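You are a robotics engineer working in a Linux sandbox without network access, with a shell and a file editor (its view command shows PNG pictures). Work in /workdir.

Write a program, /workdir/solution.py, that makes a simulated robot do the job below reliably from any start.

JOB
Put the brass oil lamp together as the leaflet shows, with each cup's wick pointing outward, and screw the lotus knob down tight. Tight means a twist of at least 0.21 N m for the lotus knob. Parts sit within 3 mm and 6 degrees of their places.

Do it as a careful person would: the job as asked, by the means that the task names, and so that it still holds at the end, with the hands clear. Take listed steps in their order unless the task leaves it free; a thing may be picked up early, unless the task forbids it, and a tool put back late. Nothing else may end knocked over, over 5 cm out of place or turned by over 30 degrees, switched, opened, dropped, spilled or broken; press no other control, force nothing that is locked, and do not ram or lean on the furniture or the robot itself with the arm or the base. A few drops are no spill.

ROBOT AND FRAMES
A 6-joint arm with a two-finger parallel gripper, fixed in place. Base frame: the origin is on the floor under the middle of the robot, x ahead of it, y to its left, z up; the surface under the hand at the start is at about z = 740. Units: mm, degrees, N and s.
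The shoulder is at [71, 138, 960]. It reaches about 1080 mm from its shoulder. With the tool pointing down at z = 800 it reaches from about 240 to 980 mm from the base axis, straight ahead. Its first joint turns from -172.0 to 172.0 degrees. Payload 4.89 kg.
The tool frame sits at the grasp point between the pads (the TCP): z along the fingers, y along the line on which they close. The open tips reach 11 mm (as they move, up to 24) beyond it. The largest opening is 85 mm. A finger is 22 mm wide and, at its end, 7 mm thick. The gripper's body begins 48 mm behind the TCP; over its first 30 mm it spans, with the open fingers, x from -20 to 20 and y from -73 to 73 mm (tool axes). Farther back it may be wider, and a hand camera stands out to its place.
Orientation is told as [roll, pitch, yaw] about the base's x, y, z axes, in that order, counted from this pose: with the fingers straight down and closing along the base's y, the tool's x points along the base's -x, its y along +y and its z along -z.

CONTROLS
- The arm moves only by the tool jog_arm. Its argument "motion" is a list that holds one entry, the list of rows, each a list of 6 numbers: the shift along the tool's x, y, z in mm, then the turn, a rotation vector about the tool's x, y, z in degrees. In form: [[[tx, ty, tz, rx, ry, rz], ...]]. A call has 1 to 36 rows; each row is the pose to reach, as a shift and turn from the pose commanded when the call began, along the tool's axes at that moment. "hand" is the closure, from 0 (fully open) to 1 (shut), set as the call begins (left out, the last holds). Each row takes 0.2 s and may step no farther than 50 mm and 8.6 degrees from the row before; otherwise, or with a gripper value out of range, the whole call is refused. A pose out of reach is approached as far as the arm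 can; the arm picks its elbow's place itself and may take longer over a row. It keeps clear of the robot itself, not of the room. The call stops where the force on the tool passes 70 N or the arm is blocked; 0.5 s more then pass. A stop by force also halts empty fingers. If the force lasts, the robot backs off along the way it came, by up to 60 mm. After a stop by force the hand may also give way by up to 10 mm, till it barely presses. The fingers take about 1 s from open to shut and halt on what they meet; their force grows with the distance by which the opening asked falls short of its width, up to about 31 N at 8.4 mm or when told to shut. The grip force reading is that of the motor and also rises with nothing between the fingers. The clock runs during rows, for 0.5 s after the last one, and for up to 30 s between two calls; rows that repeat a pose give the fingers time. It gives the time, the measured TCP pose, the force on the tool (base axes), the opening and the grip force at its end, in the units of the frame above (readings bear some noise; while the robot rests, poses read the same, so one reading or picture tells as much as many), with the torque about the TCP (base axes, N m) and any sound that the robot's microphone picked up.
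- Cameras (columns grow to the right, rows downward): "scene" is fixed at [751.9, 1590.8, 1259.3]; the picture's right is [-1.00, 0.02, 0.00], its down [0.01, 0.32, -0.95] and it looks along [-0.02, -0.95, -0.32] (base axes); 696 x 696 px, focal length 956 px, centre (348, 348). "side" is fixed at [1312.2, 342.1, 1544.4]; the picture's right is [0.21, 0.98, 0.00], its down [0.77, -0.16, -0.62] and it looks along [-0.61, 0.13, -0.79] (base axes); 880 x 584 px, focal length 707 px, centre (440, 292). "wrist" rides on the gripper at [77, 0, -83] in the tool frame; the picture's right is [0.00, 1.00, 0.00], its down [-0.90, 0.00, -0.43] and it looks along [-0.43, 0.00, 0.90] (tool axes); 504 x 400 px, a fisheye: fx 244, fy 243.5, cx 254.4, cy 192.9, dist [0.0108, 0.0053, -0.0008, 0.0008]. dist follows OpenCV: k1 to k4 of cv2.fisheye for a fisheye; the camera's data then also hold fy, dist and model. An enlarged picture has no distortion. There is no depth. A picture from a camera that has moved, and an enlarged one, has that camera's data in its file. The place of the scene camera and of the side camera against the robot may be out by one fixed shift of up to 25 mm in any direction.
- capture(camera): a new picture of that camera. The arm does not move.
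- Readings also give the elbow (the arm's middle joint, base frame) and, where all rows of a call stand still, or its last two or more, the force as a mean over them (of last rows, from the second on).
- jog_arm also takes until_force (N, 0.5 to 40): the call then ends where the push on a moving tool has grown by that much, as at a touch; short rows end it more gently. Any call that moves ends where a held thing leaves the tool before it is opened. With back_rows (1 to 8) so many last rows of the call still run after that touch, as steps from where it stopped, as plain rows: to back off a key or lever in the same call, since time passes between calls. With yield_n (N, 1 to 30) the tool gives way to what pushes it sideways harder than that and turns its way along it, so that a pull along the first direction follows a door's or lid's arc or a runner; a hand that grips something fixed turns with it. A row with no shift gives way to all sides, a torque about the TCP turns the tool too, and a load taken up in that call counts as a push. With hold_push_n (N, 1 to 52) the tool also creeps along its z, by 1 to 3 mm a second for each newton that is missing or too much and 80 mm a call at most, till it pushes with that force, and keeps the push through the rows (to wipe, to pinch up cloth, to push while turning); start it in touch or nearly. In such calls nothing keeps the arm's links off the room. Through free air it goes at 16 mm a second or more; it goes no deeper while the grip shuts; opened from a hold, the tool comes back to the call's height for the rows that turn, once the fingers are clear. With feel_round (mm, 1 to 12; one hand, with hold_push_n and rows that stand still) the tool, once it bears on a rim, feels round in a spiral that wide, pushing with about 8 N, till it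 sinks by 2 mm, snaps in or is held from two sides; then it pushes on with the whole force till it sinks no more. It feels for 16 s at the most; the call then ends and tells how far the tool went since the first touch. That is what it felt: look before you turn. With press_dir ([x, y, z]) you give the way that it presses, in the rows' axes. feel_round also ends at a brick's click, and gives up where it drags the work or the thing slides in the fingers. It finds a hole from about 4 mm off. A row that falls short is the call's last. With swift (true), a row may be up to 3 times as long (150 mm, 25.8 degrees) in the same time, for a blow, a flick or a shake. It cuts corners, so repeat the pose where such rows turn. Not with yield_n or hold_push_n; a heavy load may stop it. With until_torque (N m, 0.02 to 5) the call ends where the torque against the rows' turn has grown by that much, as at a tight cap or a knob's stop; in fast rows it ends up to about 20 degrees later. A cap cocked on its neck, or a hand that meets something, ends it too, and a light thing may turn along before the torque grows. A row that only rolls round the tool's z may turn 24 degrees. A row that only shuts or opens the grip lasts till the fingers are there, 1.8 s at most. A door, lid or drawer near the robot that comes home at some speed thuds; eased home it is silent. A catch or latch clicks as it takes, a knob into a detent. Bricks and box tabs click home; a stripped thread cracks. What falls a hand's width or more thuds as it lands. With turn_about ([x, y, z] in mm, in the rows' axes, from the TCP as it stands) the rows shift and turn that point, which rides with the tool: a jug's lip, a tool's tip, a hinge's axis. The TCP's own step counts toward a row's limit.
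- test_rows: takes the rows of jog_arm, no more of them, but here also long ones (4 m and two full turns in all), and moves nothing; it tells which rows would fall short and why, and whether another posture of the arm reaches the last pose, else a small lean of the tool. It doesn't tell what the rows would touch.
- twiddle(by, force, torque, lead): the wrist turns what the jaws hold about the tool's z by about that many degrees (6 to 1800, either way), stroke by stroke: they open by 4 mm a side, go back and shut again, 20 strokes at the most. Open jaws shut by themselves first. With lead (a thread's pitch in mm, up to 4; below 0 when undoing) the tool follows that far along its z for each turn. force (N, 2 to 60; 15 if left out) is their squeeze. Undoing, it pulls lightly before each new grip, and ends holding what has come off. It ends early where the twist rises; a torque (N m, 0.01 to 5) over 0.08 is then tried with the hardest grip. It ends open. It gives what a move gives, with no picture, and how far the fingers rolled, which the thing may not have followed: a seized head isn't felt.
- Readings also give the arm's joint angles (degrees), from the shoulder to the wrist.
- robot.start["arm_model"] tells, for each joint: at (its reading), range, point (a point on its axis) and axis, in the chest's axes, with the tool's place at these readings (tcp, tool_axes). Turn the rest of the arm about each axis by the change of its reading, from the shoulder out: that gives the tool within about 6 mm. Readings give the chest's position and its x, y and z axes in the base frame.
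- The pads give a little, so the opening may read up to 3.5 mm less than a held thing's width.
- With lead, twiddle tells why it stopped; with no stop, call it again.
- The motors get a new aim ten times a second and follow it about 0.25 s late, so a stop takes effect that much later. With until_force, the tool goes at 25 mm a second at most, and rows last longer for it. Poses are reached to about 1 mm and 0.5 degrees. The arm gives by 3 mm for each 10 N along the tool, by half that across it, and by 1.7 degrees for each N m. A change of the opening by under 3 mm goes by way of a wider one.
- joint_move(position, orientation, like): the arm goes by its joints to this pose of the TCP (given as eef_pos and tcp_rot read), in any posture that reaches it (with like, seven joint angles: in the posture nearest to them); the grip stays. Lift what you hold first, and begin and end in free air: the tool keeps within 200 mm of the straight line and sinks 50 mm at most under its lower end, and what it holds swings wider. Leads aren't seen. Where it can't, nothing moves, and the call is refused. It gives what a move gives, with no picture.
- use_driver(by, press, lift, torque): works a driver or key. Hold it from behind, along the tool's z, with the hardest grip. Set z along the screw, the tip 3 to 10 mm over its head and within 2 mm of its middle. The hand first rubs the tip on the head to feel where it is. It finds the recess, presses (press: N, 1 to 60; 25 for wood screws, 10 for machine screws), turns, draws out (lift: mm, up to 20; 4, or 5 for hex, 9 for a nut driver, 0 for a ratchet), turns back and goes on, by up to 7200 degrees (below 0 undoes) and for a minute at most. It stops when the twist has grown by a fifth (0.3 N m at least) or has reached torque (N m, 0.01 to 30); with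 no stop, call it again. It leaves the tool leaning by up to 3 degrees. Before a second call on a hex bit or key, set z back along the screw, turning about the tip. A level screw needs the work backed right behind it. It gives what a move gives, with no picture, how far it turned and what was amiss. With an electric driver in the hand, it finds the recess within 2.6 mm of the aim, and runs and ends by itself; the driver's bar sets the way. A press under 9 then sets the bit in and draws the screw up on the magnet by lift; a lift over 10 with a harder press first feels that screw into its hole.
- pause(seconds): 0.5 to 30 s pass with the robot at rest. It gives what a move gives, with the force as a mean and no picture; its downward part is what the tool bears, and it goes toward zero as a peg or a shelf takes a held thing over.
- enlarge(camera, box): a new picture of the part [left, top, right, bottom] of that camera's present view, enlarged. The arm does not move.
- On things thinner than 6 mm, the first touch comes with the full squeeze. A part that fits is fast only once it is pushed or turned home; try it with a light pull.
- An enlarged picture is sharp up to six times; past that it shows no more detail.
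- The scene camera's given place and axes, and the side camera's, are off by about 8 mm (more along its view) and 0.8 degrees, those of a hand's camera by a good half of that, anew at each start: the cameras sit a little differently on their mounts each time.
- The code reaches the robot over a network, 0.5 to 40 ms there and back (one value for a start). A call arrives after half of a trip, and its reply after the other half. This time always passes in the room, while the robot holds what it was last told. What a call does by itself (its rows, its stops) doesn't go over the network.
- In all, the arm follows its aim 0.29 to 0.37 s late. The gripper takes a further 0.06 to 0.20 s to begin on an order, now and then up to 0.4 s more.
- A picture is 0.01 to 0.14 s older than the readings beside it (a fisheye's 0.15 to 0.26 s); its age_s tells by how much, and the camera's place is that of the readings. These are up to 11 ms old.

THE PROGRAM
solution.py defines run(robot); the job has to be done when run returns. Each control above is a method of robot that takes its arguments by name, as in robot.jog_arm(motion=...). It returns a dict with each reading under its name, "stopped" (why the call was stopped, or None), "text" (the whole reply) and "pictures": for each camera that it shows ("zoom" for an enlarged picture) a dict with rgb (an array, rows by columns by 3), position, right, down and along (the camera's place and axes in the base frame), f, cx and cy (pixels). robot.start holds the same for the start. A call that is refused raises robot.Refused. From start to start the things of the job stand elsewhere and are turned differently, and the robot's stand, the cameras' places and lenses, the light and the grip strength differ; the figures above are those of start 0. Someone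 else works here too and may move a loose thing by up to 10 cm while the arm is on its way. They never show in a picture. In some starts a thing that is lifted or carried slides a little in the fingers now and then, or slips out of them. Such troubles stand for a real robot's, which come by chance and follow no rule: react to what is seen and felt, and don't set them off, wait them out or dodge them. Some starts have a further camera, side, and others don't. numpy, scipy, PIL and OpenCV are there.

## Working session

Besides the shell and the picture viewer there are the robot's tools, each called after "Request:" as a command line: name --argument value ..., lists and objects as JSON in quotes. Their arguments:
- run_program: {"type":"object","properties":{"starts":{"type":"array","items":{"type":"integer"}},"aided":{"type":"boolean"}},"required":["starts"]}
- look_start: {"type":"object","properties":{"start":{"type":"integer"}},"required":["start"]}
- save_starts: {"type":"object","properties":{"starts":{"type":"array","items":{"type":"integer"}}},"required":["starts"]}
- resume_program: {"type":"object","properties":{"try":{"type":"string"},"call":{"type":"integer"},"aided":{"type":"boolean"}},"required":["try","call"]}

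Start 0 reads:
clock: 0.0
eef_pos: [566.2, 96.0, 1095.7]
tcp_rot: [0.0, 0.0, 0.0]
wrist_force: [0.6, -0.1, -0.3]
wrist_torque: [0.02, -0.02, 0.02]
gripper_width: 85.2
grasp_force: 0.0
joint angles: [-4.4, 1.1, 0.0, 95.8, 97.0, 90.0, -4.4]
elbow: [68.2, 5.1, 1384.5]
chest position: [0.0, 0.1, 960.0]
chest axes: [[1.0, 0.0004, 0.0], [-0.0004, 1.0, 0.0], [0.0, 0.0, 1.0]]
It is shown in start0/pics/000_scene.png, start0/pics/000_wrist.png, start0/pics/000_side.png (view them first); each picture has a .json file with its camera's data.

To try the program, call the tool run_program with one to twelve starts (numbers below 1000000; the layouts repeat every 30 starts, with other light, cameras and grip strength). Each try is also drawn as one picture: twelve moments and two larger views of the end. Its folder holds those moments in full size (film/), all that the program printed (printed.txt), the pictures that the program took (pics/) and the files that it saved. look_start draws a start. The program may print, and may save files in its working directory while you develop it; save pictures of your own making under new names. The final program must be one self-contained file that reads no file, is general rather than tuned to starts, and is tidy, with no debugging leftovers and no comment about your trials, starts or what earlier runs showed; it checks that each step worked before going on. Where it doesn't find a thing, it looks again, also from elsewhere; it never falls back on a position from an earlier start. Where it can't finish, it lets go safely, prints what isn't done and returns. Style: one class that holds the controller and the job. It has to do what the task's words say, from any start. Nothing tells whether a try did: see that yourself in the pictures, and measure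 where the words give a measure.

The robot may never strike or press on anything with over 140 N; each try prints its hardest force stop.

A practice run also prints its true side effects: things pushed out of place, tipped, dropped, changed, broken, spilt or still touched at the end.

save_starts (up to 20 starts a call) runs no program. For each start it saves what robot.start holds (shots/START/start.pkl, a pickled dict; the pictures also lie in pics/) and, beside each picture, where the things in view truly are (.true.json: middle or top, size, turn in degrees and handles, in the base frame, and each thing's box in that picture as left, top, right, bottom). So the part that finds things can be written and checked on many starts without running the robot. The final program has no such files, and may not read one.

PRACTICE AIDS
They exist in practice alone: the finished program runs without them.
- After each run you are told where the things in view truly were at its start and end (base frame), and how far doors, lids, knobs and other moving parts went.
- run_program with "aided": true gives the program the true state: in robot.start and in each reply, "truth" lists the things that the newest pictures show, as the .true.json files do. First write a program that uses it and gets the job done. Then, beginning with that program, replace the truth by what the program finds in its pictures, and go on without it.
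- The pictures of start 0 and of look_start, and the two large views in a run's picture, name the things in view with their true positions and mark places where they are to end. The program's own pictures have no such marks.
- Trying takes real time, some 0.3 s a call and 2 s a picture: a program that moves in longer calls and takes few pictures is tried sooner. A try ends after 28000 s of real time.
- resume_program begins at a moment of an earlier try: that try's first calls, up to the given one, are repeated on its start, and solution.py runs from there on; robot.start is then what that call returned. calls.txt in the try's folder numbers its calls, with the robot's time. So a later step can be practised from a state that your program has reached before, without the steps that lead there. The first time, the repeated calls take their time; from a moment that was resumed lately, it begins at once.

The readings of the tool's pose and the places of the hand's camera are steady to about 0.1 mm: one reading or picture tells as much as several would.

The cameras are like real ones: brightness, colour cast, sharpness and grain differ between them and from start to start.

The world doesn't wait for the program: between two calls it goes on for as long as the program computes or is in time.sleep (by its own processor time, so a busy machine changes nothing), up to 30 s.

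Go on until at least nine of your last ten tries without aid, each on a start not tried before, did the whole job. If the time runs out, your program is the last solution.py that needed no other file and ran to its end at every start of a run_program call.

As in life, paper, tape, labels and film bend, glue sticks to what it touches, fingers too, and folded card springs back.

```bash
cd /workdir; ls -laR . | head -50; cat start0/pics/*.json; nproc; free -g
```

```text
.:
total 16
drwxr-xr-x  4 agent agent 4096 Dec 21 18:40 .
drwxr-xr-x 22 root  root  4096 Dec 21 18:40 ..
drwxr-xr-x  2 agent agent 4096 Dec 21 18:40 pics
drwxr-xr-x  3 agent agent 4096 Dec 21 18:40 start0

./pics:
total 8
drwxr-xr-x 2 agent agent 4096 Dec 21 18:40 .
drwxr-xr-x 4 agent agent 4096 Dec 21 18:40 ..

./start0:
total 12
drwxr-xr-x 3 agent agent 4096 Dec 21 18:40 .
drwxr-xr-x 4 agent agent 4096 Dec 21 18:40 ..
drwxr-xr-x 2 agent agent 4096 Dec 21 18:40 pics

./start0/pics:
total 1536
drwxr-xr-x 2 agent agent   4096 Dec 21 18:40 .
drwxr-xr-x 3 agent agent   4096 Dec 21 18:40 ..
-rw-r--r-- 1 agent agent    195 Jan  1  1970 000_scene.json
-rw-r--r-- 1 agent agent 579211 Jan  1  1970 000_scene.png
-rw-r--r-- 1 agent agent    196 Jan  1  1970 000_side.json
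-rw-r--r-- 1 agent agent 694213 Jan  1  1970 000_side.png
-rw-r--r-- 1 agent agent    267 Jan  1  1970 000_wrist.json
-rw-r--r-- 1 agent agent 270412 Jan  1  1970 000_wrist.png
{"position": [751.9, 1590.8, 1259.3], "right": [-0.9998, 0.02, 0.0], "down": [0.0064, 0.3196, -0.9475], "along": [-0.0189, -0.9473, -0.3196], "f": 956.1, "cx": 348.0, "cy": 348.0, "age_s": 0.029}{"position": [1312.2, 342.1, 1544.4], "right": [0.2094, 0.9778, 0.0], "down": [0.7682, -0.1645, -0.6188], "along": [-0.6051, 0.1296, -0.7856], "f": 706.6, "cx": 440.0, "cy": 292.0, "age_s": 0.042}{"position": [490.2, 96.3, 1178.8], "right": [0.0009, 1.0, 0.0005], "down": [0.9018, -0.001, 0.4322], "along": [0.4322, 0.0001, -0.9018], "f": 244.0, "cx": 254.4, "cy": 192.9, "fy": 243.5, "dist": [0.0108, 0.0053, -0.0008, 0.0008], "model": "fisheye", "age_s": 0.195}2
               total        used        free      shared  buff/cache   available
Mem:               3           0           3           0           0           3
Swap:              0           0           0
```

View /workdir/start0/pics/000_scene.png

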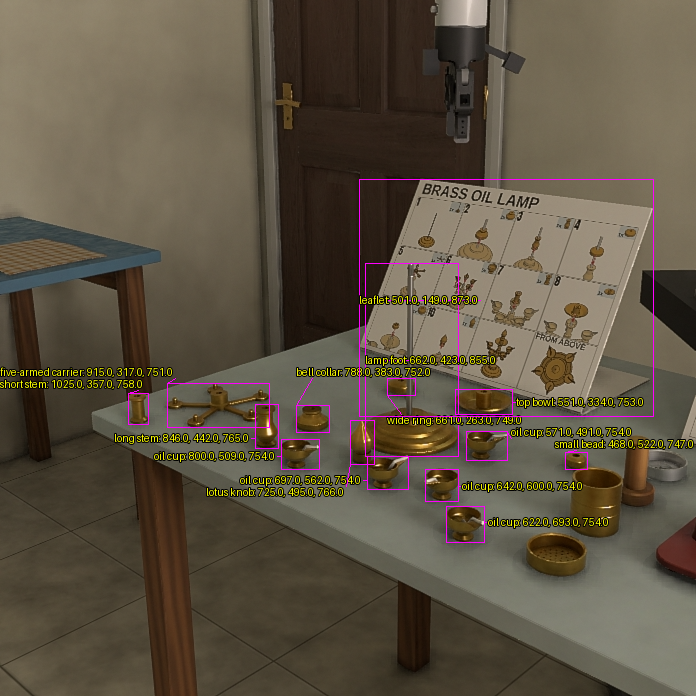

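View /workdir/start0/pics/000_wrist.png

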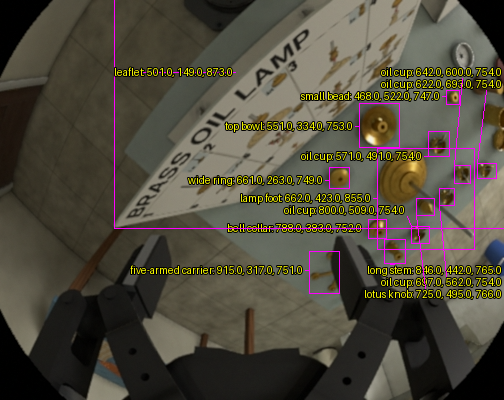

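View /workdir/start0/pics/000_side.png

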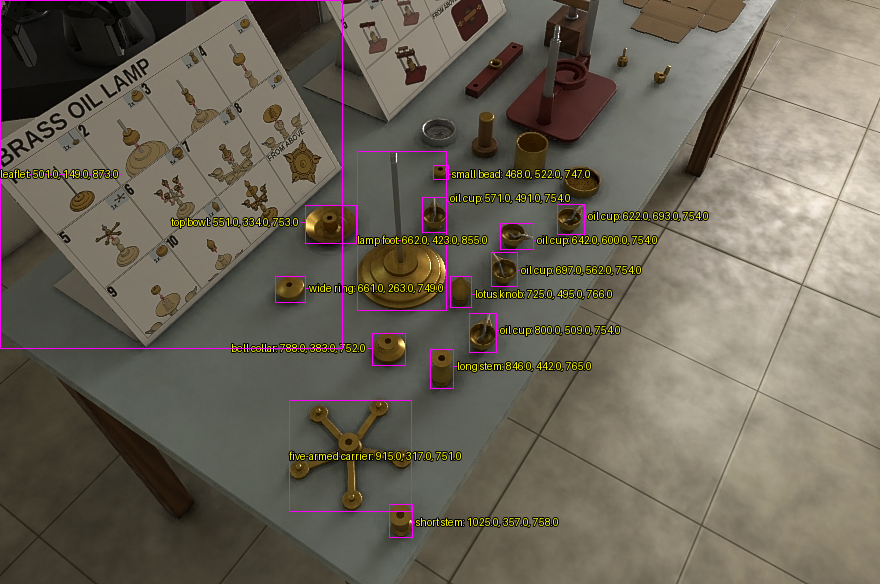

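Request:
save_starts --starts '[0,1,2,3,4,5,6,7,8,9,10,11,12,13,14,15,16,17,18,19]'

```text
shots/0: start.pkl, pics/000_scene.true.json, pics/000_wrist.true.json, pics/000_side.true.json
shots/1: start.pkl, pics/000_scene.true.json, pics/000_wrist.true.json, pics/000_side.true.json
shots/2: start.pkl, pics/000_scene.true.json, pics/000_wrist.true.json, pics/000_side.true.json
shots/3: start.pkl, pics/000_scene.true.json, pics/000_wrist.true.json, pics/000_side.true.json
shots/4: start.pkl, pics/000_scene.true.json, pics/000_wrist.true.json, pics/000_side.true.json
shots/5: start.pkl, pics/000_scene.true.json, pics/000_wrist.true.json, pics/000_side.true.json
shots/6: start.pkl, pics/000_scene.true.json, pics/000_wrist.true.json, pics/000_side.true.json
shots/7: start.pkl, pics/000_scene.true.json, pics/000_wrist.true.json, pics/000_side.true.json
shots/8: start.pkl, pics/000_scene.true.json, pics/000_wrist.true.json, pics/000_side.true.json
shots/9: start.pkl, pics/000_scene.true.json, pics/000_wrist.true.json, pics/000_side.true.json
shots/10: start.pkl, pics/000_scene.true.json, pics/000_wrist.true.json, pics/000_side.true.json
shots/11: start.pkl, pics/000_scene.true.json, pics/000_wrist.true.json, pics/000_side.true.json
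shots/12: start.pkl, pics/000_scene.true.json, pics/000_wrist.true.json, pics/000_side.true.json
shots/13: start.pkl, pics/000_scene.true.json, pics/000_wrist.true.json, pics/000_side.true.json
shots/14: start.pkl, pics/000_scene.true.json, pics/000_wrist.true.json, pics/000_side.true.json
shots/15: start.pkl, pics/000_scene.true.json, pics/000_wrist.true.json, pics/000_side.true.json
shots/16: start.pkl, pics/000_scene.true.json, pics/000_wrist.true.json, pics/000_side.true.json
shots/17: start.pkl, pics/000_scene.true.json, pics/000_wrist.true.json, pics/000_side.true.json
start 18: the simulator could not run this start; take another
shots/19: start.pkl, pics/000_scene.true.json, pics/000_wrist.true.json, pics/000_side.true.json
```

```bash
cd /workdir; ls -R shots | head -40; python3 -V; python3 -c "
import numpy, scipy, cv2, PIL; print(numpy.__version__, scipy.__version__, cv2.__version__, PIL.__version__)"; pip list 2>/dev/null; which gcc g++ cc
```

```text
shots:
0
1
10
11
12
13
14
15
16
17
19
2
3
4
5
6
7
8
9

shots/0:
pics
start.pkl

shots/0/pics:
000_scene.json
000_scene.png
000_scene.true.json
000_side.json
000_side.png
000_side.true.json
000_wrist.json
000_wrist.png
000_wrist.true.json

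shots/1:
pics
start.pkl

Python 3.13.15
2.3.5 1.16.1 4.12.0 12.3.0which: no gcc in (/usr/local/sbin:/usr/local/bin:/usr/sbin:/usr/bin:/sbin:/bin)
which: no g++ in (/usr/local/sbin:/usr/local/bin:/usr/sbin:/usr/bin:/sbin:/bin)
which: no cc in (/usr/local/sbin:/usr/local/bin:/usr/sbin:/usr/bin:/sbin:/bin)
```

```bash
cd /workdir; cat shots/0/pics/000_side.true.json | python3 -c "
import json,sys
d=json.load(sys.stdin)
print(type(d))
for t in (d if isinstance(d,list) else d.items()): print(t)
"; python3 -c "
import pickle
d=pickle.load(open('shots/0/start.pkl','rb'))
for k,v in d.items():
    if k=='pictures':
        for c,p in v.items(): print(c,{a:(b.shape if hasattr(b,'shape') else b) for a,b in p.items()})
    else: print(k,':',v)
"
```

```text
<class 'dict'>
('time_s', 0.0)
('things', [{'name': 'lamp foot', 'centre': [662.0, 423.0, 855.0], 'size': [128.0, 128.0, 230.0], 'yaw': 135.0, 'tilt': 0, 'foot_top_z': [740.0, 970.0], 'box': [357, 151, 446, 310]}, {'name': 'bell collar', 'centre': [788.0, 383.0, 752.0], 'size': [44.0, 44.0, 24.0], 'yaw': 50.0, 'tilt': 0, 'foot_top_z': [740.0, 764.0], 'box': [372, 333, 405, 365]}, {'name': 'long stem', 'centre': [846.0, 442.0, 765.0], 'size': [32.0, 32.0, 50.0], 'yaw': 158.0, 'tilt': 0, 'foot_top_z': [740.0, 790.0], 'box': [430, 349, 453, 388]}, {'name': 'wide ring', 'centre': [661.0, 263.0, 749.0], 'size': [40.0, 40.0, 18.0], 'yaw': -11.0, 'tilt': 0, 'foot_top_z': [740.0, 758.0], 'box': [275, 276, 305, 302]}, {'name': 'five-armed carrier', 'centre': [915.0, 317.0, 751.0], 'size': [145.0, 139.0, 22.0], 'yaw': -132.0, 'tilt': 0, 'foot_top_z': [740.0, 762.0], 'box': [289, 400, 411, 511]}, {'name': 'short stem', 'centre': [1025.0, 357.0, 758.0], 'size': [24.0, 24.0, 36.0], 'yaw': -47.0, 'tilt': 0, 'foot_top_z': [740.0, 776.0], 'box':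 [389, 504, 412, 537]}, {'name': 'top bowl', 'centre': [551.0, 334.0, 753.0], 'size': [78.0, 78.0, 26.0], 'yaw': -21.0, 'tilt': 0, 'foot_top_z': [740.0, 766.0], 'box': [305, 205, 356, 243]}, {'name': 'small bead', 'centre': [468.0, 522.0, 747.0], 'size': [25.0, 25.0, 14.0], 'yaw': -124.0, 'tilt': 0, 'foot_top_z': [740.0, 754.0], 'box': [433, 165, 448, 179]}, {'name': 'oil cup', 'centre': [800.0, 509.0, 754.0], 'size': [49.0, 36.0, 28.0], 'yaw': 150.0, 'tilt': 0, 'foot_top_z': [740.0, 767.0], 'box': [469, 313, 496, 352]}, {'name': 'oil cup', 'centre': [622.0, 693.0, 754.0], 'size': [49.0, 36.0, 28.0], 'yaw': 120.0, 'tilt': 0, 'foot_top_z': [740.0, 767.0], 'box': [557, 204, 584, 234]}, {'name': 'oil cup', 'centre': [697.0, 562.0, 754.0], 'size': [49.0, 36.0, 28.0], 'yaw': -160.0, 'tilt': 0, 'foot_top_z': [740.0, 767.0], 'box': [491, 252, 517, 286]}, {'name': 'oil cup', 'centre': [571.0, 491.0, 754.0], 'size': [49.0, 36.0, 28.0], 'yaw': 169.0, 'tilt': 0, 'foot_top_z': [740.0, 767.0], 'box': [422, 197, 446, 232]}, {'name': 'oil cup', 'centre': [642.0, 600.0, 754.0], 'size': [49.0, 36.0, 28.0], 'yaw': 48.0, 'tilt': 0, 'foot_top_z': [740.0, 767.0], 'box': [500, 223, 533, 249]}, {'name': 'lotus knob', 'centre': [725.0, 495.0, 766.0], 'size': [29.0, 29.0, 53.0], 'yaw': -125.0, 'tilt': 0, 'foot_top_z': [740.0, 793.0], 'box': [450, 276, 471, 307]}, {'name': 'leaflet', 'centre': [501.0, 149.0, 873.0], 'size': [420.0, 193.0, 265.0], 'yaw': 134.0, 'tilt': 0, 'foot_top_z': [740.0, 1005.0], 'box': [0, 0, 342, 348]}])
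stopped : None
text : clock: 0.0
eef_pos: [566.2, 96.0, 1095.7]
tcp_rot: [0.0, 0.0, 0.0]
wrist_force: [0.6, -0.1, -0.3]
wrist_torque: [0.02, -0.02, 0.02]
gripper_width: 85.2
grasp_force: 0.0
joint angles: [-4.4, 1.1, 0.0, 95.8, 97.0, 90.0, -4.4]
elbow: [68.2, 5.1, 1384.5]
chest position: [0.0, 0.1, 960.0]
chest axes: [[1.0, 0.0004, 0.0], [-0.0004, 1.0, 0.0], [0.0, 0.0, 1.0]]
clock : 0.0
eef_pos : [566.2, 96.0, 1095.7]
tcp_rot : [0.0, 0.0, 0.0]
wrist_force : [0.6, -0.1, -0.3]
wrist_torque : [0.02, -0.02, 0.02]
gripper_width : 85.2
grasp_force : 0.0
joint angles : [-4.4, 1.1, 0.0, 95.8, 97.0, 90.0, -4.4]
elbow : [68.2, 5.1, 1384.5]
chest position : [0.0, 0.1, 960.0]
chest axes : [[1.0, 0.0004, 0.0], [-0.0004, 1.0, 0.0], [0.0, 0.0, 1.0]]
scene {'position': (3,), 'right': (3,), 'down': (3,), 'along': (3,), 'f': 956.1, 'cx': 348.0, 'cy': 348.0, 'age_s': 0.029, 'rgb': (696, 696, 3)}
wrist {'position': (3,), 'right': (3,), 'down': (3,), 'along': (3,), 'f': 244.0, 'cx': 254.4, 'cy': 192.9, 'fy': 243.5, 'dist': (4,), 'model': 'fisheye', 'age_s': 0.195, 'rgb': (400, 504, 3)}
side {'position': (3,), 'right': (3,), 'down': (3,), 'along': (3,), 'f': 706.6, 'cx': 440.0, 'cy': 292.0, 'age_s': 0.042, 'rgb': (584, 880, 3)}
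arm_model : {'at': [-4.39, 1.1, 0.0, 95.83, 96.96, 89.97, -4.41], 'range': [[-170.0, 170.0], [-95.0, 112.0], [0.0, 0.0], [2.0, 164.0], [-66.0, 273.0], [-170.0, 170.0], [-175.0, 175.0]], 'point': [[60.0, 0.0, 0.0], [70.6, 137.6, 0.0], [70.6, 137.6, 0.0], [68.7, 6.4, 424.9], [456.7, -23.4, 377.6], [466.4, 103.2, 377.6], [566.1, 95.6, 277.7]], 'axis': [[0.0, 0.0, 1.0], [0.0766, 0.9971, 0.0], [0.0, 0.0, 0.0], [0.0766, 0.9971, 0.0], [-0.0766, -0.9971, 0.0], [-0.9971, 0.0766, -0.0005], [0.0005, 0.0004, -1.0]], 'slides': [False, False, False, False, False, False, False], 'tcp': [566.2, 95.6, 135.6], 'tool_axes': [[-1.0, -0.0003, -0.0005], [-0.0003, 1.0, 0.0004], [0.0005, 0.0004, -1.0]]}
```

Request:
save_starts --starts '[20,21,22,23,24,25,26,27,28,29,48]'

```text
shots/20: start.pkl, pics/000_scene.true.json, pics/000_wrist.true.json, pics/000_side.true.json
shots/21: start.pkl, pics/000_scene.true.json, pics/000_wrist.true.json, pics/000_side.true.json
shots/22: start.pkl, pics/000_scene.true.json, pics/000_wrist.true.json, pics/000_side.true.json
shots/23: start.pkl, pics/000_scene.true.json, pics/000_wrist.true.json, pics/000_side.true.json
shots/24: start.pkl, pics/000_scene.true.json, pics/000_wrist.true.json, pics/000_side.true.json
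shots/25: start.pkl, pics/000_scene.true.json, pics/000_wrist.true.json, pics/000_side.true.json
shots/26: start.pkl, pics/000_scene.true.json, pics/000_wrist.true.json, pics/000_side.true.json
shots/27: start.pkl, pics/000_scene.true.json, pics/000_wrist.true.json, pics/000_side.true.json
shots/28: start.pkl, pics/000_scene.true.json, pics/000_wrist.true.json, pics/000_side.true.json
shots/29: start.pkl, pics/000_scene.true.json, pics/000_wrist.true.json, pics/000_side.true.json
shots/48: start.pkl, pics/000_scene.true.json, pics/000_wrist.true.json, pics/000_side.true.json
```

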